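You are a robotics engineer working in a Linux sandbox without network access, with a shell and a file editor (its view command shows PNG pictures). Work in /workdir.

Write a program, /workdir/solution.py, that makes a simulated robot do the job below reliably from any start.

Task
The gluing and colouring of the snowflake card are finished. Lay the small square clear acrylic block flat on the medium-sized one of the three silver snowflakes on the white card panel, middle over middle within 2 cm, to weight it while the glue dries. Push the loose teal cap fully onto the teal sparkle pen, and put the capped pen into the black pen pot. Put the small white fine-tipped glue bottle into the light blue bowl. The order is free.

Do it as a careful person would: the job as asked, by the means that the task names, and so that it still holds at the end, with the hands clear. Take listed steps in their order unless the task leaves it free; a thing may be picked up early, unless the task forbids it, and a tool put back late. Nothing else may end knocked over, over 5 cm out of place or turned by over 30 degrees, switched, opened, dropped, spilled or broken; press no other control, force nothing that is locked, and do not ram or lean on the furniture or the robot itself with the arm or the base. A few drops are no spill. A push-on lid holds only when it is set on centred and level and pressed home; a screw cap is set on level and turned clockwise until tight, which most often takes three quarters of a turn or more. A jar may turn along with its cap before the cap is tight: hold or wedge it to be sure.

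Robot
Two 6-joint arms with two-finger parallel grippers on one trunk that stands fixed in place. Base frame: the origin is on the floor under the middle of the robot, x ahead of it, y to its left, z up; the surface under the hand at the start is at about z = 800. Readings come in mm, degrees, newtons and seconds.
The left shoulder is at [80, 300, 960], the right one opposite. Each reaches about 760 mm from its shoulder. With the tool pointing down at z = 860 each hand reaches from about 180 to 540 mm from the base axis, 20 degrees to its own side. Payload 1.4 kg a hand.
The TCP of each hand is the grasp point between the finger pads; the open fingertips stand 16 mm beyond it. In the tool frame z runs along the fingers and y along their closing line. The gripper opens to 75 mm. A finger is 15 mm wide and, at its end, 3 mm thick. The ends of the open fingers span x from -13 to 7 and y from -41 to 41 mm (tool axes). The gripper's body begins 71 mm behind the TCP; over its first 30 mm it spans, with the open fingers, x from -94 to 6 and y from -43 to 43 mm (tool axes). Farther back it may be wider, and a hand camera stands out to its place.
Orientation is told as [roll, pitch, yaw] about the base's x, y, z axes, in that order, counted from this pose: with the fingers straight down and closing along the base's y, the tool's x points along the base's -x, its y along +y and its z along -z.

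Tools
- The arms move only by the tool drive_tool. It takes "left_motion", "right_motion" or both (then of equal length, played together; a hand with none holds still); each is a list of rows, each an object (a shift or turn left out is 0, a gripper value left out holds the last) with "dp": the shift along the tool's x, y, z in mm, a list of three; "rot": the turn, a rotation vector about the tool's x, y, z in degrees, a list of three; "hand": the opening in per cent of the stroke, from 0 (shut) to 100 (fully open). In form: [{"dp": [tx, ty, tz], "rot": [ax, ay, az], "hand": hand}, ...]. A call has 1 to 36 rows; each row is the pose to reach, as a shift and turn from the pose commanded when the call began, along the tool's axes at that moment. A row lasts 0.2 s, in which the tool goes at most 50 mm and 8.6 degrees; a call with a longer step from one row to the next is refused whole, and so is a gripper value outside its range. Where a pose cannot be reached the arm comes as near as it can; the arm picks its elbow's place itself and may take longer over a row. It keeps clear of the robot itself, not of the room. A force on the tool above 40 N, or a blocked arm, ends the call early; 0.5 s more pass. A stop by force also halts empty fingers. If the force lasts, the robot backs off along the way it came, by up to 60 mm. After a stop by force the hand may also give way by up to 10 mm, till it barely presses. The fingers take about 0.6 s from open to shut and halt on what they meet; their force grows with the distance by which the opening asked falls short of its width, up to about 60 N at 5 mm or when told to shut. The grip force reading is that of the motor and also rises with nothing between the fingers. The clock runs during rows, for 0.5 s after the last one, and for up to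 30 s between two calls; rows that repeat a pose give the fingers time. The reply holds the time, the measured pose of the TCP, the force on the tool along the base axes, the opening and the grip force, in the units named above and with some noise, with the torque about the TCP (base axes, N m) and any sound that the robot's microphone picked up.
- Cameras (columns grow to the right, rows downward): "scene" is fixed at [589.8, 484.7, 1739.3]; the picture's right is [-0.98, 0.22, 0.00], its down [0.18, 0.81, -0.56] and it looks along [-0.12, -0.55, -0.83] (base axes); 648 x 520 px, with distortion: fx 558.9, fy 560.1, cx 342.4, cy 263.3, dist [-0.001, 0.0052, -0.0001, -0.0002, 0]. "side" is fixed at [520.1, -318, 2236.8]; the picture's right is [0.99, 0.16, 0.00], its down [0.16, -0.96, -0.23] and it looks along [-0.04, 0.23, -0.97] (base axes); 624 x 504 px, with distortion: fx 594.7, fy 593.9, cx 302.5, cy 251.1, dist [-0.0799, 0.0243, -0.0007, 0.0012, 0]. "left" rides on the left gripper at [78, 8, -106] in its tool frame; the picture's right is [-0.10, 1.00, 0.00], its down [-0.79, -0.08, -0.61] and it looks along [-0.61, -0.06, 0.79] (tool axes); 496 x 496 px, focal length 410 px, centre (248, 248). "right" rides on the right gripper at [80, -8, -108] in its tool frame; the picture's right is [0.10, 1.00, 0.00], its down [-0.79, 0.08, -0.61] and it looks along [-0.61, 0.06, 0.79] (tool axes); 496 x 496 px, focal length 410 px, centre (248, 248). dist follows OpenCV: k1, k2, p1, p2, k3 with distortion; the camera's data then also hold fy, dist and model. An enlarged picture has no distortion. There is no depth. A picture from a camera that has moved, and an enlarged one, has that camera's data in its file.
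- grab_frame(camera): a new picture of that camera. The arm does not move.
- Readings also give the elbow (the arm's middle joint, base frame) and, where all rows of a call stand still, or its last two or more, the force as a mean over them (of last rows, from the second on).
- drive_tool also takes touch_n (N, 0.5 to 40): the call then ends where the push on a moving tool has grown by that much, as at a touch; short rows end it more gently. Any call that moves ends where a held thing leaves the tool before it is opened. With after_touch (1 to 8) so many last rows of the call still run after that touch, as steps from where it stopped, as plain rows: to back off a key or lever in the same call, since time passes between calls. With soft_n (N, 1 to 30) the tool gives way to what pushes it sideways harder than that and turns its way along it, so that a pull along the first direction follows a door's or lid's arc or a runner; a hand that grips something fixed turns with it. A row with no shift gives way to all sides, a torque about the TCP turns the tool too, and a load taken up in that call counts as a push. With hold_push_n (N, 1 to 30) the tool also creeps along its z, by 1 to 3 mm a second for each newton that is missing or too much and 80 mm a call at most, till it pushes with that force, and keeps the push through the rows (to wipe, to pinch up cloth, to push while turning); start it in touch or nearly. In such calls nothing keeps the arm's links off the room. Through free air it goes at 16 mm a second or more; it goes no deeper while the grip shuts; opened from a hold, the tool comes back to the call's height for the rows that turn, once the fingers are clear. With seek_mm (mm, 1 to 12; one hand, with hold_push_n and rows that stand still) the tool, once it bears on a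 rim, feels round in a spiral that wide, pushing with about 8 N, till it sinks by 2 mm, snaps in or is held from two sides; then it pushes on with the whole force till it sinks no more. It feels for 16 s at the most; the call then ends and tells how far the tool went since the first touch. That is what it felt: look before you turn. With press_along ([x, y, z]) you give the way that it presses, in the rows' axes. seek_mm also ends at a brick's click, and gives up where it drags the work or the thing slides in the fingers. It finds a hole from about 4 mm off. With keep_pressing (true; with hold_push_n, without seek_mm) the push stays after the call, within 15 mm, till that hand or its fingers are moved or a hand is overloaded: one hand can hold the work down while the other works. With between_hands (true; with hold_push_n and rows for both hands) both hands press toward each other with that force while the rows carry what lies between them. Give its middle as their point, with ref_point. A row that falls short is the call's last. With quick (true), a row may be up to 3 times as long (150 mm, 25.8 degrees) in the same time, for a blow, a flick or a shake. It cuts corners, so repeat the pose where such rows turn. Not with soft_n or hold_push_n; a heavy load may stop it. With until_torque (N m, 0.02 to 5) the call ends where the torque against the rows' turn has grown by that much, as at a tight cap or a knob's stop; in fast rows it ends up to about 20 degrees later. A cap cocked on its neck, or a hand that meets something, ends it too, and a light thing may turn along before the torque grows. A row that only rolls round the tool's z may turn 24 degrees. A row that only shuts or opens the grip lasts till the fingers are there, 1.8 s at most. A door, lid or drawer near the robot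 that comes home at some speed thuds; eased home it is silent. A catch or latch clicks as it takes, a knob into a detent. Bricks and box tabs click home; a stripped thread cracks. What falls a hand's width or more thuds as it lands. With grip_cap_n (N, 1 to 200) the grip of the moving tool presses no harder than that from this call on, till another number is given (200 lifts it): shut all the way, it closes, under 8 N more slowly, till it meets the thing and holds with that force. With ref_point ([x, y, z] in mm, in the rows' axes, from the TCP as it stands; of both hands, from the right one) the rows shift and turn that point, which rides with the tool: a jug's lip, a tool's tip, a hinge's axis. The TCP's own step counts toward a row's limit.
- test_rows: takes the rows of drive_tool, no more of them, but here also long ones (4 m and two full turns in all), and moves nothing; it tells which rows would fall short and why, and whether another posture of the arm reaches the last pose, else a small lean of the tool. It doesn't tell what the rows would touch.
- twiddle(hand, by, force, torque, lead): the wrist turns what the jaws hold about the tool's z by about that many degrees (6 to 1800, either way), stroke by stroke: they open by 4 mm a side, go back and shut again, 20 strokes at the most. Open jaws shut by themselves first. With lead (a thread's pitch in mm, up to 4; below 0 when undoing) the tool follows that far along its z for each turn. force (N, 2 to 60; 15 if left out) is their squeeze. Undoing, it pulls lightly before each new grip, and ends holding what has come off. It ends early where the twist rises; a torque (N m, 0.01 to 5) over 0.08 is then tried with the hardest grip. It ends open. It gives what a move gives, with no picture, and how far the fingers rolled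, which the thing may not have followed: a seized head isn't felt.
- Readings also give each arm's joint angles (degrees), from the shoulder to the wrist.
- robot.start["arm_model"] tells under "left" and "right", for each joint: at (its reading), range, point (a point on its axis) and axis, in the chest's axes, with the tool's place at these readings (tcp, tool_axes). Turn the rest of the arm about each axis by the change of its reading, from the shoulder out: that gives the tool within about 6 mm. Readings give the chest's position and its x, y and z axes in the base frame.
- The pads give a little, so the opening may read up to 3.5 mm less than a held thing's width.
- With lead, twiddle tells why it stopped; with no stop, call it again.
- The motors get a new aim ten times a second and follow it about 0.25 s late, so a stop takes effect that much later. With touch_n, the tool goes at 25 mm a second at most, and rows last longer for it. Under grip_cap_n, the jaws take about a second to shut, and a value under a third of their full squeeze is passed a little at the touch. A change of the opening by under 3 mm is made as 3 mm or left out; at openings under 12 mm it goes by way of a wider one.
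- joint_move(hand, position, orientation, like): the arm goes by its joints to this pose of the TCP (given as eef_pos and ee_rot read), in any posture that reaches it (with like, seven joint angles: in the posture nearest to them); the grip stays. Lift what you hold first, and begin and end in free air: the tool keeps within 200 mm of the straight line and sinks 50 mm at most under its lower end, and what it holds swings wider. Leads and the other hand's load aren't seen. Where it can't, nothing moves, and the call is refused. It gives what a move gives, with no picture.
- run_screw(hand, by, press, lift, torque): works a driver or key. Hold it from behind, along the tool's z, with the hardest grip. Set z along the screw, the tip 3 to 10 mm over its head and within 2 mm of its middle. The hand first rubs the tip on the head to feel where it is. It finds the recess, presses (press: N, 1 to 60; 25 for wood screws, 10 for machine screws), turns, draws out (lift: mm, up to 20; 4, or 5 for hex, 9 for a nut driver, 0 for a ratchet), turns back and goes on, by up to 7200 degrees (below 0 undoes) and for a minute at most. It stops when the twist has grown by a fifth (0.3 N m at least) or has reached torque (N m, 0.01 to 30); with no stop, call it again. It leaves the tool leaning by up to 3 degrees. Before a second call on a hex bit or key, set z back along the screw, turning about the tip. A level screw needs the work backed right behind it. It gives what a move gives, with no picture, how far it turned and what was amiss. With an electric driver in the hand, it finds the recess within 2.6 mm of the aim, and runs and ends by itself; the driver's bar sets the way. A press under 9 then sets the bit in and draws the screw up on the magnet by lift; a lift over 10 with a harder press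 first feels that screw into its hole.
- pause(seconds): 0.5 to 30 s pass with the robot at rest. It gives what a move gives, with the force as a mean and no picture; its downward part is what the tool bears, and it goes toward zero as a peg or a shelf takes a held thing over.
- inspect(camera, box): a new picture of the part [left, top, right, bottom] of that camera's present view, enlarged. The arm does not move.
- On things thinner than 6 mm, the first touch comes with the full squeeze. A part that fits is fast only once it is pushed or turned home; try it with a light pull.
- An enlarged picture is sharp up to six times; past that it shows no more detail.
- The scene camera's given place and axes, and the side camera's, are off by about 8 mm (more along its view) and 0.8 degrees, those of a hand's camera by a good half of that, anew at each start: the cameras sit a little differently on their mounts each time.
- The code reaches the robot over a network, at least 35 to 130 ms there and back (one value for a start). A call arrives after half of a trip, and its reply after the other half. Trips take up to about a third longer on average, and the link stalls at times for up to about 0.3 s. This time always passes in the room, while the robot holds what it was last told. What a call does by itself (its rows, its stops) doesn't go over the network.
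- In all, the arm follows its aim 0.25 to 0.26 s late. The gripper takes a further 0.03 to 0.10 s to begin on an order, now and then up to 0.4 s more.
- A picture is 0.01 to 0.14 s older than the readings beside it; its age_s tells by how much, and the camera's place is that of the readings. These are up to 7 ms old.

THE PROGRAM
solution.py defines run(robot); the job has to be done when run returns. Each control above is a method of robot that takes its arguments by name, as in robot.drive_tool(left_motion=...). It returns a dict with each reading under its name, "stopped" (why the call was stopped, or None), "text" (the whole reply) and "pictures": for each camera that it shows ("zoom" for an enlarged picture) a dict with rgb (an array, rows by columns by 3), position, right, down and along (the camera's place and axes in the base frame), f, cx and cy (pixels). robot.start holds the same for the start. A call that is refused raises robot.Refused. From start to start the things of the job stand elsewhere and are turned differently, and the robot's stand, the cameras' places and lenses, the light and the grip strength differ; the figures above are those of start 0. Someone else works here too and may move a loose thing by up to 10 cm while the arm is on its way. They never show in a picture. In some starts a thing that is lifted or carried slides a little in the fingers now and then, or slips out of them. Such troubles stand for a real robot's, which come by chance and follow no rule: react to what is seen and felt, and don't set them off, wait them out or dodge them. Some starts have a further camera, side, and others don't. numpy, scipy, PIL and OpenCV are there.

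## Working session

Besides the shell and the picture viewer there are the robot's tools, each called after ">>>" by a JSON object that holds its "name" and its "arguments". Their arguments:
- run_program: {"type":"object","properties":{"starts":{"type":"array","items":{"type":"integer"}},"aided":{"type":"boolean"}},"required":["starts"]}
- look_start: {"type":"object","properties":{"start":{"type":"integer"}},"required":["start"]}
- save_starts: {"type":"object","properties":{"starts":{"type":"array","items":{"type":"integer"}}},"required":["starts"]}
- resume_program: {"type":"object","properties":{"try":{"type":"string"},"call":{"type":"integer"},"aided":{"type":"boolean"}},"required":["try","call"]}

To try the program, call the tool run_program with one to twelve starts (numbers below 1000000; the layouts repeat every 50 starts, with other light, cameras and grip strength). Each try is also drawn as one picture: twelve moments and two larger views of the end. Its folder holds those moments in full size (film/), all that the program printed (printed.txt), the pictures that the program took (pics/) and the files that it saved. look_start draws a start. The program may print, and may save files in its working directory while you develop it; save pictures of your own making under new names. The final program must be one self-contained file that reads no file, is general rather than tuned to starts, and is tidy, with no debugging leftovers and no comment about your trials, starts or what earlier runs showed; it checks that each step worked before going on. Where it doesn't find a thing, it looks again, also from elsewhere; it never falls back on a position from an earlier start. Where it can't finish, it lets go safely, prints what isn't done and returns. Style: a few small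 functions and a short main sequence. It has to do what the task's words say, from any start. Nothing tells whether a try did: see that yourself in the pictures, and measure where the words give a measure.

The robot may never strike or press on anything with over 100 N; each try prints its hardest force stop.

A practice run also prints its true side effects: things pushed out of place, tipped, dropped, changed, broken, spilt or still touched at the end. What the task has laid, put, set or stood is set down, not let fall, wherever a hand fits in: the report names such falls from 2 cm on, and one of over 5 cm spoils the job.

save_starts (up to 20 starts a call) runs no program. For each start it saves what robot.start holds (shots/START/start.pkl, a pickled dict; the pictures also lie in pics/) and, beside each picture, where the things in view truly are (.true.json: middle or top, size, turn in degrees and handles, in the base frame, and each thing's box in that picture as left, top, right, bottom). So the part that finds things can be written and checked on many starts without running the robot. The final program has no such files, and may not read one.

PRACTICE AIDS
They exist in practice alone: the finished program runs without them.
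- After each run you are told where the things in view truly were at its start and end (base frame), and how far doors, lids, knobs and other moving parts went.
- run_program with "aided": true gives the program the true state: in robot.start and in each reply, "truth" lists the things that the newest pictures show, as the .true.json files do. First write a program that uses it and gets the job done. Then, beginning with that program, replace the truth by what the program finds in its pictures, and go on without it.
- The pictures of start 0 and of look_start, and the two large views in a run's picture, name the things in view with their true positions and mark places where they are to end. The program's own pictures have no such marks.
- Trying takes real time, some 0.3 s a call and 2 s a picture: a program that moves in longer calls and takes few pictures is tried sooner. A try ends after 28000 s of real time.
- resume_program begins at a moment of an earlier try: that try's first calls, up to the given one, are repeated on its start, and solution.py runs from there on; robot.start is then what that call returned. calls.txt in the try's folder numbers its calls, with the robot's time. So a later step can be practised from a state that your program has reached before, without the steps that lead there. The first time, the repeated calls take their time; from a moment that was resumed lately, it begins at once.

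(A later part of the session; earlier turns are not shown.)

```bash
cd /workdir; cat src/60_handling.py src/80_main.py
```

```text
# ---------------------------------------------------------------- picking up and setting down

@dataclass
class Grasp:
    """A way to take a thing, told in the thing's own frame."""
    arm: Arm
    heading: float
    pitch: float
    along: float  # from the thing's origin to the fingertips, along the hand's heading
    merit: float = 0.0
    height: float = 1.5  # of the hand's lowest point over what the thing lies on

    def pose(self, sighting):
        heading = bearing(sighting.pose[1][:, 0]) + self.heading
        axes, ground = attitude(heading, self.pitch), sighting.pose[0][2] - sighting.shape.height
        if sighting.shape is BLOCK and ground > MAT:
            ground += 4  # so that the fingers do not pinch a snowflake under it
        point = sighting.pose[0] + self.along * level(heading) - 10 * axes[:, 2]
        return at_height(point, ground + self.height - (hand_points(0) @ axes[2]).min()), axes

    def hover(self, sighting):
        """The pose from which the hand's camera looks down on it as steeply as it can with all of it in view."""
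        pose = nudge(self.pose(sighting), np.r_[-85 * Z, 0, 0, 0])
        points = placed(inverse(pose), placed(sighting.pose, sighting.shape.points())) - self.arm.mount[0]
        return nudge(pose, np.r_[X * (points[:, 0] + 0.22 * points[:, 2]).max(), 0, 0, 0])


def gape_for(shape):
    return min(shape.width() + 24, FULL_OPENING)


def best_grasp(bench, sighting, grasps):
    """Of the grasps within reach, the one with the most merit and room, or None, after its rating."""
    posts, gape, rated = bench.posts(sighting.shape.name), gape_for(sighting.shape), []
    for grasp in grasps:
        arm, pose, hover = grasp.arm, grasp.pose(sighting), grasp.hover(sighting)
        room = min(arm.room(p) for p in (pose, hover, shifted(pose, 40 * Z)))
        if room > 3:
            gap = min(arm.clearance(pose, posts, gape), arm.clearance(shifted(pose, 40 * Z), posts, gape),
                      arm.clearance(hover, posts, FULL_OPENING))
            if gap > -8:
                rated.append((grasp.merit + min(room, 12) + min(gap, 30) + 3 * min(gap, 8), grasp))
    return max(rated, key=lambda option: option[0], default=(-999, None))


def confirm(bench, arm, before):
    """Look at a thing again from close by. It is Trouble if it is not where it was seen.

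    A tilted thing seems shifted from here, so a place at which it was found twice over is believed.
    """
    view, shape = look(arm), before.shape
    now = refine(view, match(view, shape, before.pose, 24, 1.5, range(-15, 16, 5) if len(shape.turns) > 1 else [0])[0])
    if now.score > 0.07 and np.linalg.norm(now.pose[0] - before.pose[0]) < 14:
        return now
    if bench.doubts(before) and before.score + now.score > 2 * shape.enough:
        return before
    bench.doubted.append(before)
    raise Trouble(f"the {shape.name} is no longer where it was seen")


def take_hold(arm, thing, force):
    """Shut the fingers on a thing and note how it lies between them: centred, and square to them."""
    arm.grip(0, force)
    if not -5 < arm.opening() - thing.shape.width() < 4:
        raise Trouble(f"the {arm.name} hand misses the {thing.shape.name}")
    place, axes = compose(inverse(arm.pose()), thing.pose)
    side = axes[:, 0] if abs(axes[1, 0]) < 0.7 else axes[:, 1]
    arm.held = Sighting(thing.shape, (place * [1, 0, 1], turn_onto(side, side * [1, 0, 1]) @ axes))


def lift(bench, sighting, grasp):
    """Look at a thing again from close by, grip it and lift it. Gives the arm."""
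    arm = grasp.arm
    if arm.held:
        empty_hands(bench)
    arm.partner.park(bench.posts())
    arm.grip(FULL_OPENING)
    arm.travel(grasp.hover(sighting), bench.posts())
    closer = confirm(bench, arm, sighting)
    bench.doubted.append(sighting)
    pose = grasp.pose(closer)
    arm.grip(gape_for(sighting.shape))
    arm.slide(shifted(pose, 35 * Z), (0.5, 1))
    arm.slide(pose, (0.4, 0.8, 1), speed=40)
    arm.settle(pose, within=1.5, tries=2)
    take_hold(arm, closer, sighting.shape.squeeze)
    arm.as_gripped = look(arm)
    del bench.seen[sighting.shape.name], bench.doubted[-1]
    arm.slide(shifted(pose, 40 * Z), (0.4, 1), speed=50)
    return arm


def has_slid(arm):
    """Whether the edges that a thing had when it was gripped are gone from their place in the hand's picture."""
    views = arm.as_gripped, look(arm)
    pixels = views[1].project(placed(arm.holding(), arm.held.shape.points())).astype(int).clip(3, 492)
    (left, top), (right, bottom) = pixels.min(axis=0), pixels.max(axis=0)
    then, now = (edge_field(np.log(view.picture["rgb"] + 8.0, dtype=np.float32)) for view in views)
    then, now = then[top:bottom, left:right], now[top - 3:bottom + 3, left - 3:right + 3]
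    return cv2.matchTemplate(now, then, cv2.TM_CCORR).max() < 0.43 * (then**2).sum()


def pick_up(bench, sighting, grasps):
    """Lift a thing in the best of these ways. If it lies too far or badly for all, it is first moved to the middle."""
    grasp = best_grasp(bench, sighting, grasps)[1]
    if grasp:
        return lift(bench, sighting, grasp)
    shape, others = sighting.shape, []
    period, length = min(shape.turns.stop, 180), np.ptp(shape.points()[:, 0])
    for arm, heading, pitch, part in product(bench.arms, range(0, 360, 10), (37, 42, 50, 60, 75, 90),
                                             (-0.35, -0.2, 0, 0.25)):
        skew = min(heading % period, -heading % period)
        if skew <= 30:
            merit = pitch / 10 - skew / 2 - 40 * abs(part) - 40 * bool(arm.held)
            others.append(Grasp(arm, heading, pitch, part * length, merit))
    grasp = best_grasp(bench, sighting, others)[1]
    if not grasp:
        raise Trouble(f"no hand can get at the {shape.name}")
    set_down(bench, lift(bench, sighting, grasp), grasps)
    raise Trouble(f"the {shape.name} had to be moved first")


def let_go(arm, back, extra=12):
    """Open just enough and draw the fingers away by that shift."""
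    arm.release(extra)
    arm.slide(shifted(arm.pose(), back), (0.3, 1))


def resting(arm):
    """The hand's pitch at which what it holds comes down squarely on the table, and the TCP's height then."""
    points = np.vstack([hand_points(0), placed(arm.held.pose, arm.held.shape.points())])

    def awkwardness(pitch):
        up = attitude(0, pitch)[2]
        slope = arm.held.pose[1][:, 0] @ up
        return arm.held.pose[0] @ up - (points @ up).min() + 40 * abs(slope) * np.sqrt(1.001 - slope**2)

    pitch = min(range(36, 114), key=awkwardness)
    return pitch, TABLE + 1 - (points @ attitude(0, pitch)[2]).min()


def set_down(bench, arm, grasps=()):
    """Lay what a hand holds on the bare table before the mat, where there is room and one of these grasps will work."""
    (pitch, height), held = resting(arm), arm.held

    def merit(pose):
        room = min(arm.room(pose), arm.room(shifted(pose, 40 * Z)), 10)
        gap = min(arm.clearance(pose, bench.posts(), FULL_OPENING), 40)
        place, axes = compose(pose, held.pose)
        lying = Sighting(held.shape, on_table(held.shape, place, bearing(axes[:, 0])))
        regrasp = best_grasp(bench, lying, grasps if room > 3 and gap > 5 else ())[0]
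        return regrasp + 5 * room + gap - (abs(place[1]) + place[0]) / 8

    pose = max(((at_height((bench.mat[0] - MAT_HALF[0] - x, y), height), attitude(heading, pitch))
                for x, y, heading in product((90, 130, 170), range(-120, 121, 40), range(-90, 91, 20))), key=merit)
    arm.partner.park(bench.posts())
    arm.travel(shifted(pose, 40 * Z), bench.posts())
    arm.slide(pose, (0.5, 0.85, 1), speed=30)
    let_go(arm, 50 * Z)
    bench.seen[held.shape.name] = Sighting(held.shape, on_table(held.shape, compose(pose, held.pose)[0]), 1.0)
    bench.find(held.shape)


def empty_hands(bench):
    """Lay down what the hands hold. A pen that is held by its end is first passed to the other hand."""
    for arm in bench.arms:
        if arm.held and resting(arm)[1] > TABLE + 60:
            with suppress(Trouble):
                pass_pen(bench, arm, ACROSS_FINGERS[arm.partner.name])
                arm = arm.partner
        if arm.held:
            set_down(bench, arm)


def holder(bench, shape):
    return next((arm for arm in bench.arms if arm.held and arm.held.shape is shape), None)


# ---------------------------------------------------------------- the glue

def pick_up_glue(bench):
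    grasps = [Grasp(bench.right, heading, pitch, 0, -abs(pitch - 65) / 4 - heading / 30, 3)
              for heading, pitch in product((0, 180), range(45, 91, 5))]
    return pick_up(bench, bench.find(BOTTLE), grasps)


def glue_is_in(bowl, camera):
    guess = at_height(bowl.pose[0], TABLE + 25), np.eye(3)
    view = look(camera, None if isinstance(camera, Arm) else patch(guess[0], 80, 80))
    return match(view, BOTTLE, guess, 20, 1.5, BOTTLE.turns)[0].score > 0.09


def put_glue_in_bowl(bench):
    bowl = bench.find(BOWL)
    if not holder(bench, BOTTLE) and BOTTLE.name not in bench.seen and any(glue_is_in(bowl, c) for c in bench.cameras):
        return
    arm = holder(bench, BOTTLE) or pick_up_glue(bench)
    bed, nozzle_up = at_height(bowl.pose[0], TABLE + 29), turn(Y * -16)
    options = [arm.carrying((bed - 2 * level(heading), turn(Z * heading) @ nozzle_up)) for heading in range(0, 360, 10)]
    posts = bench.posts(BOWL.name)
    pose = max(options, key=lambda p: min(arm.room(p), arm.room(shifted(p, 55 * Z)), arm.clearance(p, posts), 40))
    arm.travel(shifted(pose, 55 * Z), bench.posts())
    pose = shifted(pose, confirm(bench, arm, bowl).pose[0] - bowl.pose[0])
    arm.slide(pose, (0.5, 0.85, 1), speed=40)
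    let_go(arm, 60 * Z)
    if not glue_is_in(confirm(bench, arm, bowl), arm):
        raise Trouble("the glue bottle is not seen in the bowl")


# ---------------------------------------------------------------- the block

def block_on_flake(bench, arm, held):
    """The hand's pose that sets the block, so held, down on the snowflake, after what that pose is worth.

    At the end of the arm's reach the hand comes in flatter and the block is laid a little short.
    Its lowest edge stays just clear of the snowflake, which it would otherwise lever up.
    """
    ahead, options = bearing(bench.flake - [60, 300 * arm.side, 0]), []
    pitch, corners = np.degrees(np.arcsin(-held[1][2, 2])), placed(held, BLOCK.points())
    for short, tilt in product(range(0, 16, 3), range(0, 21, 2)):
        up = attitude(0, pitch - tilt)[2]
        lowest = min((hand_points(48) @ up).min(), (corners @ up).min() - 4)
        drop = (corners @ up).min() - lowest
        for swing in (0, -15, 15, -30, 30):
            axes = attitude(ahead + swing, pitch - tilt)
            pose = at_height(bench.flake - short * level(ahead) - axes @ held[0], CARD + 2.5 - lowest), axes
            if drop > 30 or (room := arm.room(pose)) < 2:
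                break
            gap = min(arm.clearance(pose, bench.posts(BLOCK.name), FULL_OPENING), 25)
            options.append((gap + min(room, 10) / 2 - short**2 / 8 - tilt - 2 * drop - abs(swing) / 10, pose))
            if gap == 25:
                break
    return max(options, key=lambda option: option[0], default=(-999, None))


def pick_up_block(bench):
    block, grasps = bench.find(BLOCK), []
    if block.shape is STANDING_BLOCK:
        from_the_side = [Grasp(arm, heading, 37, 0, height=25) for arm, heading in product(bench.arms, (0, 180))]
        set_down(bench, pick_up(bench, block, from_the_side))
        raise Trouble("the block had to be laid flat first")
    for arm, pitch, along in product(bench.arms, (42, 46, 52, 60), (-20, -14, -7, 0)):
        held = compose(inverse(Grasp(arm, 0, pitch, along).pose(block)), block.pose)
        merit = block_on_flake(bench, arm, held)[0] + along / 3 + pitch / 5
        grasps += [Grasp(arm, heading, pitch, along, merit) for heading in range(0, 360, 90) if merit > -500]
    if not grasps:
        raise Trouble("the snowflake is out of reach")
    return pick_up(bench, block, grasps)


def follow_flake(bench):
    """Note it if the card has been moved. Close by, a fainter match will do, as the block may cover a part."""
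    flake, score = find_flake(look(bench.cameras[0], patch(bench.flake, 150, 150)), bench.flake, 135)
    moved = np.linalg.norm(flake - bench.flake)
    if moved > 6 and score > 0.043 + min(moved, 80) / 2500:
        bench.flake = flake


def check_block(bench, laid):
    """See that the block lies still on the middle of the snowflake. Only a clear view settles that it does not."""
    follow_flake(bench)
    around, goal = patch(laid[0], 80, 80), bench.flake + BLOCK.height * Z
    for camera in bench.lookouts(bench.flake):
        view = look(camera, around)
        block = refine(view, refine(view, match(view, BLOCK, laid, 30, 1.5, range(-20, 21, 5))[0]))
        if block.score > BLOCK.enough:
            bench.pause(8)
            later = bench.seen[BLOCK.name] = refine(look(camera, around), block)
            if np.linalg.norm(later.pose[0] - goal) < 19 and np.linalg.norm(later.pose[0] - block.pose[0]) < 7:
                return
            if later.score > 2 * BLOCK.enough:
                break
    raise Trouble("the block is not seen at rest in the middle of the snowflake")


def lay_block_on_flake(bench):
    follow_flake(bench)
    arm = holder(bench, BLOCK) or pick_up_block(bench)
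    follow_flake(bench)
    pose = block_on_flake(bench, arm, arm.held.pose)[1]
    if pose is None:
        raise Trouble("the snowflake is out of reach")
    arm.travel(shifted(pose, 40 * Z - 20 * level(bearing(pose[1][:, 2]))), bench.posts())
    if bench.regrips < 2 and has_slid(arm):
        bench.regrips += 1
        set_down(bench, arm)
        raise Trouble("the block had slid in the fingers")
    arm.sink(pose)
    laid = at_height(arm.holding()[0], CARD + BLOCK.height), turn(Z * bearing(arm.holding()[1][:, 0]))
    arm.release(16)
    arm.hoist(70)
    bench.park()
    check_block(bench, laid)


# ---------------------------------------------------------------- the whole job

def recover(bench):
    """After a mishap: note what has slipped out, free empty fingers and go back to the waiting places."""
    bench.pause(1)
    for arm in bench.arms:
        with suppress(Trouble):
            arm.check_hold()
    for arm in bench.arms:
        if not arm.held:
            arm.grip(arm.opening() + 16)
        if arm.pose()[0][2] < TABLE + 60:
            arm.slide(shifted(arm.pose(), 50 * Z))
    bench.park()


def persist(bench, step):
    """Try a step until it is done or the same trouble has come four times. A repeat makes it start afresh."""
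    troubles = []
    while True:
        try:
            step(bench)
            return True
        except Exception as trouble:
            print(f"Setback: {trouble}.")
            troubles.append(str(trouble))
        repeats = troubles.count(troubles[-1])
        give_up = repeats == 4 or len(troubles) == 12
        for remedy in (recover, empty_hands, recover) if give_up or repeats == 2 else (recover,):
            with suppress(Exception):
                remedy(bench)
        if give_up:
            return False


def run(robot):
    bench = Bench(robot)
    jobs = {"the glue bottle is not in the bowl": put_glue_in_bowl,
            "the pen is not capped and in the pot": cap_and_pot_pen,
            "the block is not on the snowflake": lay_block_on_flake}
    ready = persist(bench, get_ready)
    undone = [lack for lack, job in jobs.items() if not (ready and persist(bench, job))]
    print(f"Not done: {'; '.join(undone)}." if undone else "Done.")
```

```bash
cd /workdir; cat src/70_pen.py; cat dev/m_g.py; cat dev/m_ns.py; cat dev/digest.py
```

```text
# ---------------------------------------------------------------- the pen and its cap

def pen_hold(along, angle):
    """The pen's pose in a hand that grips it at this point of its length, turned by this angle between the pads."""
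    axes = turn(Y * angle)
    return PADS - along * axes[:, 0], axes


BY_BUTT, BY_CAP = pen_hold(-32, -82), pen_hold(66, 119)
ACROSS_FINGERS = {"left": pen_hold(20, 180), "right": pen_hold(-20, 0)}
CAP_ON_PEN = (PEN_SHOULDER + CAP_HALF) * X, turn(Y * 180)
NIB_LENGTH = PEN_TIP - PEN_SHOULDER
PEN_GAPE, RUN_UP = 36, 68


def backed(pose, away):
    return nudge(pose, np.r_[away, 0, 0, 0])


def hold_options(arm, held, pen, away):
    """The hand's poses, rolled round the pen, that hold it at this pose and can go back by away."""
    for roll in range(0, 360, 15):
        pose = compose(nudge(pen, np.r_[0, 0, 0, X * roll]), inverse(held))
        q, room = solve_joints(arm.side, pose)
        if room > 8 and solve_joints(arm.side, backed(pose, away))[1] > 8:
            across = unit(np.cross(pen[1][:, 0], compose(pose, arm.mount)[0] - pen[0]))
            strain = max(abs(q[4] - 90) - (60 if arm.name == "left" else 35), 0)
            yield min(room, 20) / 2 - strain / 3 + 2 * np.cross(across, pen[1][:, 0])[2], pose, across


def meeting(bench, holds, aways, openings):
    """Poses in which both hands have the pen, each by its hold, and their cameras see it from two sides."""
    posts, pairs = bench.posts(), []
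    for x, y, z, heading in product((0, 40), (-80, -40, 0, 40), (980, 1030, 1080), (50, 60, 70, 85)):
        pen = np.array([max(bench.mat[0] - 312, 400) + x, y, z]), turn(Z * heading)
        options = [list(hold_options(arm, held, pen, away)) for arm, held, away in zip(bench.arms, holds, aways)]
        pairs += [(a[0] + b[0] - 20 * (a[2] @ b[2]) ** 2 - z / 50, a[1], b[1]) for a, b in product(*options)]
    for _, *poses in sorted(pairs, key=lambda pair: -pair[0]):
        hands = [placed(pose, hand_points(opening)) for pose, opening in zip(poses, openings)]
        stops = [(arm, backed(pose, away * t)) for arm, pose, away in zip(bench.arms, poses, aways) for t in (0, 1)]
        free = (arm.clearance(pose, posts) > 25 and arm.room(pose) > 6 for arm, pose in stops)
        if cdist(*hands).min() > 12 and all(free):
            return poses
    raise Trouble("the hands find no room to meet")


def pick_up_pen(bench):
    ways = [*product([0], range(70, 111, 10), (10, 25)), *product([180], (42, 50, 60, 70, 80, 90), (-20, -30))]
    grasps = [Grasp(bench.left, heading, pitch, along, -abs(pitch - 80) / 5) for heading, pitch, along in ways]
    pick_up(bench, bench.find(bench.pen), grasps)


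def check_swing(arm, views, *shapes):
    """If all the views show the thing swung round between the pads, note that hold and have the step begin anew."""
    swings = [(PADS - turn(Y * angle) @ PADS, turn(Y * angle)) for angle in (-30, -20, -10, 10, 20, 30)]
    fits = [triangulate(views, compose(compose(arm.pose(), swing), arm.held.pose), *shapes) for swing in swings]
    pose, scores = max(fits, key=lambda fit: min(fit[1]))
    if min(scores) > 0.22:
        arm.held.pose = compose(inverse(arm.pose()), pose)
        raise Trouble(f"the {arm.held.shape.name} has swung round in the {arm.name} hand")


def see_hold(arm, views, *shapes):
    """Correct how a hand holds the pen or its cap from views of it."""
    pose, scores = triangulate(views, arm.holding(), *shapes)
    if max(scores) < 0.22:
        check_swing(arm, views, *shapes)
    held = compose(inverse(arm.pose()), pose)
    if max(scores) < 0.1 or np.linalg.norm(placed(inverse(held), PADS)[1:]) > 15:
        raise Trouble(f"the {arm.held.shape.name} is not seen in the {arm.name} hand")
    arm.held.pose = held


def pass_pen(bench, giver, hold):
    """The other hand takes the pen, by this hold. The right hand is always the one nearer to the butt."""
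    taker, order = giver.partner, slice(None, None, giver.side)
    poses = meeting(bench, (giver.held.pose, hold)[order], (-60 * Z, -80 * Z)[order], (PEN_WIDTH, PEN_GAPE)[order])
    giving, taking = poses[order]
    giver.travel(giving, bench.posts())
    taker.grip(PEN_GAPE)
    taker.travel(backed(taking, -80 * Z), bench.posts())
    see_hold(giver, (look(giver), look(taker)), giver.held.shape)
    taking = in_line(compose(taking, hold), giver.holding(), hold)
    taker.slide(taking, (0.4, 0.8, 1), speed=50)
    taker.settle(taking)
    take_hold(taker, Sighting(giver.held.shape, giver.holding()), 200 if hold is BY_BUTT else CAP.squeeze)
    let_go(giver, -60 * giving[1][:, 2], extra=25)
    bench.park()


def in_line(present, wanted, held):
    """The hand's pose that takes a round thing, so held, from its present pose onto the wanted one's axis."""
    return compose((wanted[0], turn_onto(present[1][:, 0], wanted[1][:, 0]) @ present[1]), inverse(held))


def pick_up_cap(bench):
    """A standing cap has its mouth down. Of a lying one, the hand's camera sees the nearer end."""
    left, cap = bench.left, bench.find(CAP)
    if cap.shape is STANDING_CAP:
        ways = product(range(-90, 91, 10), (50, 56, 61, 70))
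        pick_up(bench, cap, [Grasp(left, heading, pitch, 0, -abs(pitch - 61) / 2, 24) for heading, pitch in ways])
        left.held = Sighting(CAP, nudge(left.held.pose, np.r_[0, 0, 0, Y * 90]))
    else:
        ways = product((0, 180), (80, 85, 90))
        pick_up(bench, cap, [Grasp(left, heading, pitch, 0, -pitch / 5) for heading, pitch in ways])
        holds = left.held.pose, nudge(left.held.pose, np.r_[0, 0, 0, Y * 180])
        far, near = sorted(holds, key=lambda held: held[1][0, 0])
        score, = triangulate([look(left)], compose(left.pose(), near), MOUTH)[1]
        left.held.pose = near if score > MOUTH.enough else far


def cap_offset(bench):
    """The way from the cap's seat on the pen to its mouth."""
    return placed(bench.left.holding(), CAP_HALF * X) - placed(bench.right.holding(), PEN_SHOULDER * X)


def see_pen_and_cap(bench):
    """The right camera sees the cap's mouth until the nib is there. So does the left, of a cap across its fingers."""
    left, right = bench.arms
    views, crosswise = (look(right), look(left)), abs(left.held.pose[1][2, 0]) < 0.5
    if np.linalg.norm(cap_offset(bench)) > NIB_LENGTH + 5:
        see_hold(left, views, MOUTH, MOUTH if crosswise else CAP)
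    elif not crosswise:
        see_hold(left, views[1:], CAP)
    see_hold(right, views, PEN_POINT)


def face_pen_and_cap(bench):
    left, right = bench.arms
    holds = compose(left.held.pose, inverse(CAP_ON_PEN)), right.held.pose
    aways = 10 * holds[0][1][:, 0], -RUN_UP * holds[1][1][:, 0]
    poses = meeting(bench, holds, aways, (PEN_WIDTH, PEN_WIDTH))
    left.travel(poses[0], bench.posts())
    right.travel(backed(poses[1], aways[1]), bench.posts())


def thread_pen_into_cap(bench):
    """Steer the nib into the cap by eye. The hand keeps creeping on, as its joints lag anew at each reversal."""
    left, right = bench.arms
    for _ in range(70):
        if np.linalg.norm(cap_offset(bench)) < NIB_LENGTH + 20:
            see_pen_and_cap(bench)
        offset, axis = cap_offset(bench), right.holding()[1][:, 0]
        gap = offset @ axis
        aside = offset - gap * axis
        miss = np.linalg.norm(aside)
        if gap < NIB_LENGTH + 3 and miss > (3.2 if gap > NIB_LENGTH - 4 else 7):
            right.shift((gap - RUN_UP) * axis)
            seat = compose(left.holding(), inverse(CAP_ON_PEN))
            right.step(in_line(right.holding(), backed(seat, -RUN_UP * X), right.held.pose))
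        elif gap < 4:
            return
        else:
            right.shift(0.7 * aside + min(gap - 1, np.interp(miss, (1.5, 4), (4.5, 2))) * axis)
    raise Trouble("the nib does not go into the cap")


def press_together(bench, forces):
    """Aim each joint past its place by just what it yields, so that the hands push without shifting."""
    axis, motions = bench.right.holding()[1][:, 0], {}
    for arm in bench.arms:
        q = solve_joints(arm.side, arm.read_pose())[0]
        give = yielding(arm.side, arm.read_pose(), -arm.side * axis)
        aims = [forward(arm.side, q + give * force) for force in forces]
        motions[arm.name + "_motion"] = [as_row(difference(aims[0], aim)) for aim in aims[1:]]
    bench.left.readings.update(bench.left.robot.drive_tool(**motions))
    return "snap" in bench.left.readings["text"]


def push_cap_home(bench):
    """Press harder and harder until the cap is heard to snap on, then ease off."""
    for force in range(5, 36, 5):
        snapped = press_together(bench, np.linspace(force - 5, force, 4))
        if snapped or bench.left.readings["stopped"]:
            break
    press_together(bench, np.linspace(force, 0, 10))
    if not snapped:
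        raise Trouble("the cap does not snap on")


def hangs_from_fingers(arm):
    return bool(arm.held) and arm.held.shape is CAPPED_PEN and arm.held.pose[1][:, 0] @ BY_CAP[1][:, 0] > 0.93


def cap_pen(bench):
    """Cap the pen between the hands. The left hand keeps it if its hold suits the pot, else the right."""
    left, right = bench.arms
    face_pen_and_cap(bench)
    axis = right.holding()[1][:, 0]
    try:
        thread_pen_into_cap(bench)
        push_cap_home(bench)
    except Trouble:
        right.shift(-RUN_UP * axis)
        raise
    with suppress(Trouble):
        see_pen_and_cap(bench)
    bench.pen = right.held.shape = CAPPED_PEN
    left.held = Sighting(CAPPED_PEN, compose(inverse(left.pose()), right.holding()))
    done = right if hangs_from_fingers(left) else left
    let_go(done, -70 * done.pose()[1][:, 2], extra=25)
    done.park(bench.posts())


def way_into_pot(arm, floor, free, heading):
    """Poses that lower the pen, each leaning it back only as far as the arm's reach needs, and what the way costs."""
    hinge, way, cost = level(bearing(floor - [60, 300 * arm.side, 0]) - 90), [], 0
    for height in np.linspace(200, 8, 13):
        butt = floor + height * Z + np.interp(height, (0, 130), (4, 11)) * free
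        for lean in range(0, 31, 2):
            axes = turn(hinge * lean) @ turn(Z * heading) @ turn(Y * -90)
            pose = arm.carrying((butt - PEN_BUTT * axes[:, 0], axes))
            if arm.room(pose) > 6:
                break
        else:
            return np.inf, None
        way.append(pose)
        cost += lean / 8
    return cost + 12 * abs(pose[1][:, 1] @ free) + abs(solve_joints(arm.side, pose)[0][4] - 90) / 6, way


def teal_over(pot, camera):
    """The area of teal that a camera sees over the pot's rim."""
    view = look(camera, placed(pot.pose, post((-20, 70), (70, 70))))
    middle = pot.pose[0] + 25 * Z
    return vivid(view.sample(patch(middle, 55, 1.0, view.pose[1][:, 0], view.pose[1][:, 1]))[0]).sum()


def pen_is_in_pot(bench):
    if not bench.pot_tries or holder(bench, CAPPED_PEN):
        return False
    pot = bench.find(POT)
    return any(teal_over(pot, camera) > 55 for camera in bench.cameras)


def see_hanging_pen(bench):
    """Correct how the left hand holds the capped pen, from its own view and that of a camera in the room."""
    left = bench.left
    for camera in bench.cameras:
        views = look(left), look(camera, placed(left.holding(), CAPPED_PEN.points() * [1.2, 4, 4]))
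        pose, scores = triangulate(views, left.holding(), CAPPED_PEN)
        if scores[-1] > 0.2:
            left.held.pose = compose(inverse(left.pose()), pose)
            return


def lower_pen(bench, pot, plan):
    """Follow the planned way down, aiming anew at two heights. If the pen is held up, lift it out again."""
    left, way = bench.left, plan()
    for stage in range(1, len(way)):
        try:
            if stage in (1, 4):
                see_hanging_pen(bench)
                way = plan() or way
            if stage in (4, len(way) - 1):
                bench.check_in_place(pot)
            left.step(way[stage], speed=40)
            if left.pose()[0][2] > way[stage][0][2] + 13:
                raise Trouble("the pen is held up in the pot")
        except Trouble:
            for pose in way[stage - 1::-1]:
                left.step(pose)
            raise


def put_pen_in_pot(bench):
    """Lower the pen butt first into the free middle of the pot, past the thick marker that stands near it."""
    left, pot = bench.left, bench.find(POT)
    floor = at_height(pot.pose[0], MAT)
    view = look(bench.cameras[0], placed(pot.pose, post((-20, 50), (60, 50))))
    marker = match(view, MARKER, on_table(MARKER, floor), 22, 1.0, [0])[0]
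    free = level(bearing(floor - marker.pose[0]) + (0, 50, -50)[bench.pot_tries % 3]) * (marker.score > MARKER.enough)
    heading = min(range(0, 360, 10), key=lambda heading: way_into_pot(left, floor, free, heading)[0])
    way = way_into_pot(left, floor, free, heading)[1]
    if not way:
        raise Trouble("the pen pot is out of reach")
    left.travel(way[0], bench.posts())
    bench.pot_tries += 1
    lower_pen(bench, pot, lambda: way_into_pot(left, floor, free, heading)[1])
    let_go(left, 70 * Z, extra=6)
    if not pen_is_in_pot(bench):
        raise Trouble("the pen is not seen in the pot")


def cap_and_pot_pen(bench):
    left, right = bench.arms
    if pen_is_in_pot(bench):
        return
    if not hangs_from_fingers(left) and not right.held:
        if not holder(bench, bench.pen):
            empty_hands(bench)
            pick_up_pen(bench)
        pass_pen(bench, left, BY_BUTT)
    if bench.pen is PEN:
        if not left.held:
            pick_up_cap(bench)
        cap_pen(bench)
    if right.held:
        pass_pen(bench, right, BY_CAP)
    put_pen_in_pot(bench)


NAMES={'pen':'teal sparkle pen','capped pen':'teal sparkle pen','cap':'teal pen cap','pen pot':'pen pot','glue bottle':'fine-tip glue bottle','block':'small acrylic block','bowl':'blue sorting bowl'}
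WATCH={};CARRIED=set();OFF={}
_PM=[];_MS=[];KEEP=[];LAST=[];BENCH=[]
def keep(tag,views,*more):
    def slim(v):
        p=dict(v.picture);p['rgb']=cv2.imencode('.png',p['rgb'])[1];return (p,v.pose,v.grey)
    with open('keep.pkl','ab') as f: pickle.dump((tag,[slim(v) for v in (views if isinstance(views,(list,tuple)) else [views])],dict(TRUTH),*more),f)
def watch(bench,r,tag):
    held={NAMES[a.held.shape.name]:a for a in bench.arms if a.held}
    if any(a.held and a.held.shape is CAPPED_PEN for a in bench.arms): held['teal pen cap']=None
    for t in r.get('truth') or []:
        n=t['name'];c=np.array(t['centre'],float)
        if n in held:
            a=held[n];WATCH.pop(n,None)
            if a:
                d=a.pose()[1].T@(c-a.holding()[0])
                if np.linalg.norm(d-OFF.get((n,a.name),0))>8: LOG(f"   ~held {n} {a.name} off in tool by",d,tag,bench.left.readings['time']);OFF[n,a.name]=d
        elif n not in ('pen','pencil','glue nozzle') and bench.left.readings['time']>=0:
            if n in WATCH and np.linalg.norm(WATCH[n][0]-c)>3.5 and n not in CARRIED: LOG(f"   ~MOVED {n}",WATCH[n][0],'->',c,f"yaw {t['yaw']} tilt {t['tilt']} between {WATCH[n][1]:.0f}s and {bench.left.readings['time']:.0f}s")
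            CARRIED.discard(n);WATCH[n]=c,bench.left.readings['time']
class Spy:
    def __init__(s,r): s._r=r;s.bench=None
    def __getattr__(s,n):
        f=getattr(s._r,n)
        if n not in ('grab_frame','inspect'): return f
        def g(**k):
            r=f(**k);note_truth(r)
            if s.bench: watch(s.bench,r,k['camera'])
            return r
        return g
def after(n,hook):
    G=globals();f=G[n]
    def g(*a,**k):
        r=f(*a,**k);hook(r,*a,**k);return r
    G[n]=g
def spy_on(robot,bench=None):
    G=globals();spy=Spy(robot);note_truth(robot.start)
    if bench:
        for x in bench.arms+bench.cameras: x.robot=spy
    bench=spy.bench=bench or Bench(spy);trace(bench);watch(bench,robot.start,'start');BENCH.append(bench)
    now=lambda: f"{bench.left.readings['time']:.0f}s"
    G['print']=lambda *a: LOG(now(),'PRINT',*a)
    for n in ('get_ready','put_glue_in_bowl','pass_pen','cap_pen','put_pen_in_pot','lay_block_on_flake','set_down'):
        after(n,lambda r,*a,n=n: LOG('==',n,now(),*[solve_joints(x.side,x.read_pose())[0].round() for x in bench.arms]))
    def ready(r,b):
        report(bench,robot);LOG('  fixed',*[(c.name,c.error) for c in bench.cameras])
        pickle.dump(dict(errors=[a.errors for a in bench.arms],grey=[a.grey for a in bench.arms],cams=[(c.error,c.grey) for c in bench.cameras],flake=bench.flake,seen={k:(s.shape is STANDING_CAP,s.pose) for k,s in bench.seen.items()}),open('state.pkl','wb'))
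    after('get_ready',ready)
    cf=G['confirm']
    def confirm(b,arm,before):
        try: r=cf(b,arm,before)
        except Trouble:
            keep('confirm!',LAST[-1],before.shape.name,before.pose)
            raise
        keep('confirm',LAST[-1],before.shape.name,before.pose)
        LOG('  confirm',r.shape.name,round(r.score,2),r.pose[0]-before.pose[0]);return r
    G['confirm']=confirm
    lg=Arm.release
    def let_go(arm,*a,**k):
        if arm.held.shape is BLOCK and np.linalg.norm(arm.holding()[0]-bench.flake)<60:
            note_truth(arm.robot.grab_frame(camera=arm.name));b=TRUTH.get('small acrylic block');LOG('CHECK low',round(placed(arm.holding(),BLOCK.points())[:,2].min()-CARD,1),'true',b and (b['foot_top_z'][0]-CARD,b['tilt']))
        CARRIED.add(NAMES[arm.held.shape.name])
        if arm.held.shape is CAPPED_PEN: CARRIED.add('teal pen cap')
        lg(arm,*a,**k)
    Arm.release=let_go
    def looked(v,*a): LAST[:]=LAST[-2:]+[v]
    after('look',looked)
    def tri(r,views,pose,*shapes):
        d=difference(pose,r[0]);d[3]=0;shape=shapes[-1]
        if shape.name=='cap': _MS.append('/'.join('%.2f'%x for x in r[1])+':%.0f'%np.linalg.norm(d[:3]))
        if shape is MOUTH: LOG('  mouth',np.round(r[1],2).tolist(),d[:3])
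        if len(views)==1 and shape is MOUTH: keep('mouth',views,pose,bench.left.pose())
        if max(r[1])<0.25 or shape is CAPPED_PEN: keep('tri',views,shape.name,pose)
        if max(r[1])<0.25 or abs(d).max()>6 or shape is CAPPED_PEN: LOG(f'   hold {shape.name}',np.round(r[1],2).tolist(),d)
    after('triangulate',tri)
    sh=Arm.shift
    def shift(s,v,**k):
        if bench.left.held and bench.right.held:
            o,ax=cap_offset(bench),s.holding()[1][:,0];_CAP.append(f'{o@ax:.0f}/{np.linalg.norm(o-(o@ax)*ax):.1f}')
        sh(s,v,**k)
    Arm.shift=shift
    def pressed(r,b,forces):
        if _CAP: LOG('  creep',len(_CAP),*_CAP[-60:],'ang',np.degrees(b.right.holding()[1].T@b.left.holding()[1][:,0])[1:]);_CAP.clear()
        if _MS: LOG('  capfit',*_MS[-40:]);_MS.clear()
        if r: LOG('  push',forces[-1],[k for k in b.left.readings if not k.startswith(('left','right'))])
    after('press_together',pressed)
    def gl(r,b,c):
        sc=match(LAST[-1],BOTTLE,(at_height(b.pose[0], TABLE + 25), np.eye(3)),20,1.5,BOTTLE.turns)[0].score;LOG('CHECK glue',c.name,r,round(sc,2),'bowl',round(b.score,2))
    after('glue_is_in',gl)
    after('put_glue_in_bowl',lambda r,b: [glue_is_in(b.find(BOWL),c) for c in b.cameras])
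    after('get_ready',lambda r,b: [glue_is_in(b.seen['bowl'],c) for c in b.cameras])
    after('teal_over',lambda r,p,c: LOG('  teal',c.name,round(r)))
    after('check_block',lambda r,b,laid: LOG('CHECK block',round(b.seen['block'].score,2),'seen',b.seen['block'].pose[0]-b.flake,'true',np.subtract(TRUTH['small acrylic block']['centre'],TRUTH['medium silver snowflake']['centre']) if TRUTH else ''))
    after('refine',lambda r,v,g: g.shape is BLOCK and bench.flake is not None and np.linalg.norm(g.pose[0]-bench.flake)<25 and LOG('  blockfit',r.pose[0]-bench.flake,round(r.score,2)))
    after('find_flake',lambda r,v,near,half: half==135 and LOG('  flake',r[0]-near,round(r[1],3)))
    st=Arm.step;steps=[0];lp=G['lower_pen']
    def lower(*a):
        steps[0]=0
        try: lp(*a)
        finally: LOG('  potmiss',*_PM);_PM.clear()
    G['lower_pen']=lower
    def step(s,goal,speed=60):
        st(s,goal,speed)
        if s.held and s.held.shape is CAPPED_PEN and speed==40 and TRUTH and 'pen pot' in bench.seen and np.linalg.norm((s.holding()[0]-bench.seen['pen pot'].pose[0])[:2])<70:
            steps[0]+=1;_PM.append('%.0f/%.0f'%(np.linalg.norm((s.pose()[0]-goal[0])[:2]),(s.pose()[0]-goal[0])[2]))
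            if steps[0] in (4,12): POTLOG(bench,steps[0]+1)
    Arm.step=step
    return bench
_run,_Bench=run,Bench
def run(robot):
    try:
        bench=spy_on(robot);globals()['Bench']=lambda r: bench
        if 'tweak' in globals(): tweak(bench)
        _run(robot)
    except Exception: LOG('CRASH',traceback.format_exc()[-900:])
_hs=has_slid
def has_slid(arm):
    r=_hs(arm);now=LAST[-1];pixels = now.project(placed(arm.holding(), arm.held.shape.points())).astype(int).clip(3, 492)
    (left, top), (right, bottom) = pixels.min(axis=0), pixels.max(axis=0)
    fw,fn=(edge_field(np.log(view.picture["rgb"] + 8.0, dtype=np.float32)) for view in (arm.as_gripped,now));fw=fw[top:bottom, left:right]
    sc=cv2.matchTemplate(fn[top - 3:bottom + 3, left - 3:right + 3], fw, cv2.TM_CCORR).max()/(fw**2).sum()
    b=TRUTH.get('small acrylic block');keep('blockhold',[now,arm.as_gripped],arm.holding(),arm.pose(),arm.held.pose)
    LOG('CHECK slid',r,round(float(sc),2),b and (arm.pose()[1].T@(np.array(b['centre'])-arm.holding()[0]),b['tilt']));return r
NAMES={'pen':'teal sparkle pen','capped pen':'teal sparkle pen','cap':'teal pen cap','pen pot':'pen pot','glue bottle':'fine-tip glue bottle','block':'small acrylic block','bowl':'blue sorting bowl'}
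WATCH={};CARRIED=set();OFF={}
_PM=[];_MS=[];KEEP=[];LAST=[];BENCH=[]
def keep(tag,views,*more):
    def slim(v):
        p=dict(v.picture);p['rgb']=cv2.imencode('.png',p['rgb'])[1];return (p,v.pose,v.grey)
    with open('keep.pkl','ab') as f: pickle.dump((tag,[slim(v) for v in (views if isinstance(views,(list,tuple)) else [views])],dict(TRUTH),*more),f)
def watch(bench,r,tag):
    held={NAMES[a.held.shape.name]:a for a in bench.arms if a.held}
    if any(a.held and a.held.shape is CAPPED_PEN for a in bench.arms): held['teal pen cap']=None
    for t in r.get('truth') or []:
        n=t['name'];c=np.array(t['centre'],float)
        if n in held:
            a=held[n];WATCH.pop(n,None)
            if a:
                d=a.pose()[1].T@(c-a.holding()[0])
                if np.linalg.norm(d-OFF.get((n,a.name),0))>8: LOG(f"   ~held {n} {a.name} off in tool by",d,tag,bench.left.readings['time']);OFF[n,a.name]=d
        elif n not in ('pen','pencil','glue nozzle') and bench.left.readings['time']>=0:
            if n in WATCH and np.linalg.norm(WATCH[n][0]-c)>3.5 and n not in CARRIED: LOG(f"   ~MOVED {n}",WATCH[n][0],'->',c,f"yaw {t['yaw']} tilt {t['tilt']} between {WATCH[n][1]:.0f}s and {bench.left.readings['time']:.0f}s")
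            CARRIED.discard(n);WATCH[n]=c,bench.left.readings['time']
class Spy:
    def __init__(s,r): s._r=r;s.bench=None
    def __getattr__(s,n):
        f=getattr(s._r,n)
        if n not in ('grab_frame','inspect'): return f
        def g(**k):
            r=f(**k);note_truth(r)
            if s.bench: watch(s.bench,r,k['camera'])
            return r
        return g
def after(n,hook):
    G=globals();f=G[n]
    def g(*a,**k):
        r=f(*a,**k);hook(r,*a,**k);return r
    G[n]=g
def spy_on(robot,bench=None):
    G=globals();spy=Spy(robot);note_truth(robot.start)
    if bench:
        for x in bench.arms+bench.cameras: x.robot=spy
    bench=spy.bench=bench or Bench(spy);trace(bench);watch(bench,robot.start,'start');BENCH.append(bench)
    now=lambda: f"{bench.left.readings['time']:.0f}s"
    G['print']=lambda *a: LOG(now(),'PRINT',*a)
    for n in ('get_ready','put_glue_in_bowl','pass_pen','cap_pen','put_pen_in_pot','lay_block_on_flake','set_down'):
        after(n,lambda r,*a,n=n: LOG('==',n,now(),*[solve_joints(x.side,x.read_pose())[0].round() for x in bench.arms]))
    def ready(r,b):
        report(bench,robot);LOG('  fixed',*[(c.name,c.error) for c in bench.cameras])
        pickle.dump(dict(errors=[a.errors for a in bench.arms],grey=[a.grey for a in bench.arms],cams=[(c.error,c.grey) for c in bench.cameras],flake=bench.flake,seen={k:(s.shape is STANDING_CAP,s.pose) for k,s in bench.seen.items()}),open('state.pkl','wb'))
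    after('get_ready',ready)
    cf=G['confirm']
    def confirm(b,arm,before):
        try: r=cf(b,arm,before)
        except Trouble:
            keep('confirm!',LAST[-1],before.shape.name,before.pose)
            raise
        keep('confirm',LAST[-1],before.shape.name,before.pose)
        LOG('  confirm',r.shape.name,round(r.score,2),r.pose[0]-before.pose[0]);return r
    G['confirm']=confirm
    lg=Arm.release
    def let_go(arm,*a,**k):
        if arm.held.shape is BLOCK and np.linalg.norm(arm.holding()[0]-bench.flake)<60:
            note_truth(arm.robot.grab_frame(camera=arm.name));b=TRUTH.get('small acrylic block');LOG('CHECK low',round(placed(arm.holding(),BLOCK.points())[:,2].min()-CARD,1),'true',b and (b['foot_top_z'][0]-CARD,b['tilt']))
        CARRIED.add(NAMES[arm.held.shape.name])
        if arm.held.shape is CAPPED_PEN: CARRIED.add('teal pen cap')
        lg(arm,*a,**k)
    Arm.release=let_go
    def looked(v,*a): LAST[:]=LAST[-2:]+[v]
    after('look',looked)
    def tri(r,views,pose,*shapes):
        d=difference(pose,r[0]);d[3]=0;shape=shapes[-1]
        if shape.name=='cap': _MS.append('/'.join('%.2f'%x for x in r[1])+':%.0f'%np.linalg.norm(d[:3]))
        if shape is MOUTH: LOG('  mouth',np.round(r[1],2).tolist(),d[:3])
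        if len(views)==1 and shape is MOUTH: keep('mouth',views,pose,bench.left.pose())
        if max(r[1])<0.25 or shape is CAPPED_PEN: keep('tri',views,shape.name,pose)
        if max(r[1])<0.25 or abs(d).max()>6 or shape is CAPPED_PEN: LOG(f'   hold {shape.name}',np.round(r[1],2).tolist(),d)
    after('triangulate',tri)
    sh=Arm.shift
    def shift(s,v,**k):
        if bench.left.held and bench.right.held:
            o,ax=cap_offset(bench),s.holding()[1][:,0];_CAP.append(f'{o@ax:.0f}/{np.linalg.norm(o-(o@ax)*ax):.1f}')
        sh(s,v,**k)
    Arm.shift=shift
    def pressed(r,b,forces):
        if _CAP: LOG('  creep',len(_CAP),*_CAP[-60:],'ang',np.degrees(b.right.holding()[1].T@b.left.holding()[1][:,0])[1:]);_CAP.clear()
        if _MS: LOG('  capfit',*_MS[-40:]);_MS.clear()
        if r: LOG('  push',forces[-1],[k for k in b.left.readings if not k.startswith(('left','right'))])
    after('press_together',pressed)
    def gl(r,b,c):
        sc=match(LAST[-1],BOTTLE,(at_height(b.pose[0], TABLE + 25), np.eye(3)),20,1.5,BOTTLE.turns)[0].score;LOG('CHECK glue',c.name,r,round(sc,2),'bowl',round(b.score,2))
    after('glue_is_in',gl)
    after('put_glue_in_bowl',lambda r,b: [glue_is_in(b.find(BOWL),c) for c in b.cameras])
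    after('get_ready',lambda r,b: [glue_is_in(b.seen['bowl'],c) for c in b.cameras])
    after('teal_over',lambda r,p,c: LOG('  teal',c.name,round(r)))
    after('check_block',lambda r,b,laid: LOG('CHECK block',round(b.seen['block'].score,2),'seen',b.seen['block'].pose[0]-b.flake,'true',np.subtract(TRUTH['small acrylic block']['centre'],TRUTH['medium silver snowflake']['centre']) if TRUTH else ''))
    after('refine',lambda r,v,g: g.shape is BLOCK and bench.flake is not None and np.linalg.norm(g.pose[0]-bench.flake)<25 and LOG('  blockfit',r.pose[0]-bench.flake,round(r.score,2)))
    after('find_flake',lambda r,v,near,half: half==135 and LOG('  flake',r[0]-near,round(r[1],3)))
    st=Arm.step;steps=[0];lp=G['lower_pen']
    def lower(*a):
        steps[0]=0
        try: lp(*a)
        finally: LOG('  potmiss',*_PM);_PM.clear()
    G['lower_pen']=lower
    def step(s,goal,speed=60):
        st(s,goal,speed)
        if s.held and s.held.shape is CAPPED_PEN and speed==40 and TRUTH and 'pen pot' in bench.seen and np.linalg.norm((s.holding()[0]-bench.seen['pen pot'].pose[0])[:2])<70:
            steps[0]+=1;_PM.append('%.0f/%.0f'%(np.linalg.norm((s.pose()[0]-goal[0])[:2]),(s.pose()[0]-goal[0])[2]))
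            if steps[0] in (4,12): POTLOG(bench,steps[0]+1)
    Arm.step=step
    return bench
_run,_Bench=run,Bench
def run(robot):
    try:
        bench=spy_on(robot);globals()['Bench']=lambda r: bench
        if 'tweak' in globals(): tweak(bench)
        _run(robot)
    except Exception: LOG('CRASH',traceback.format_exc()[-900:])
_hs=has_slid
def has_slid(arm):
    r=_hs(arm);now=LAST[-1];pixels = now.project(placed(arm.holding(), arm.held.shape.points())).astype(int).clip(3, 492)
    (left, top), (right, bottom) = pixels.min(axis=0), pixels.max(axis=0)
    fw,fn=(edge_field(np.log(view.picture["rgb"] + 8.0, dtype=np.float32)) for view in (arm.as_gripped,now));fw=fw[top:bottom, left:right]
    sc=cv2.matchTemplate(fn[top - 3:bottom + 3, left - 3:right + 3], fw, cv2.TM_CCORR).max()/(fw**2).sum()
    b=TRUTH.get('small acrylic block');keep('blockhold',[now,arm.as_gripped],arm.holding(),arm.pose(),arm.held.pose)
    LOG('CHECK slid',r,round(float(sc),2),b and (arm.pose()[1].T@(np.array(b['centre'])-arm.holding()[0]),b['tilt']));return r

def tweak(bench):
    """as on a start that has no side camera"""
    del bench.cameras[1:]
import sys,glob,re
pat=sys.argv[2] if len(sys.argv)>2 else 'MOVED|PRINT|FAILED|TEXT|~held|not confirmed|CHECK block|   hold|push |pot 0'
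for f in sorted(glob.glob(f'/workdir/runs/{sys.argv[1]}/log.txt'),key=lambda f:(f.split('/')[-2][:3],int(f.split('start')[-1].split('/')[0]))):
    print('#',f.split('/')[-2])
    for l in open(f):
        if re.search(pat,l) and not re.search(r'TEXT \w+ stops so far: \d+$',l.strip()): print('  ',re.sub(r' +',' ',l.strip())[:230])
```

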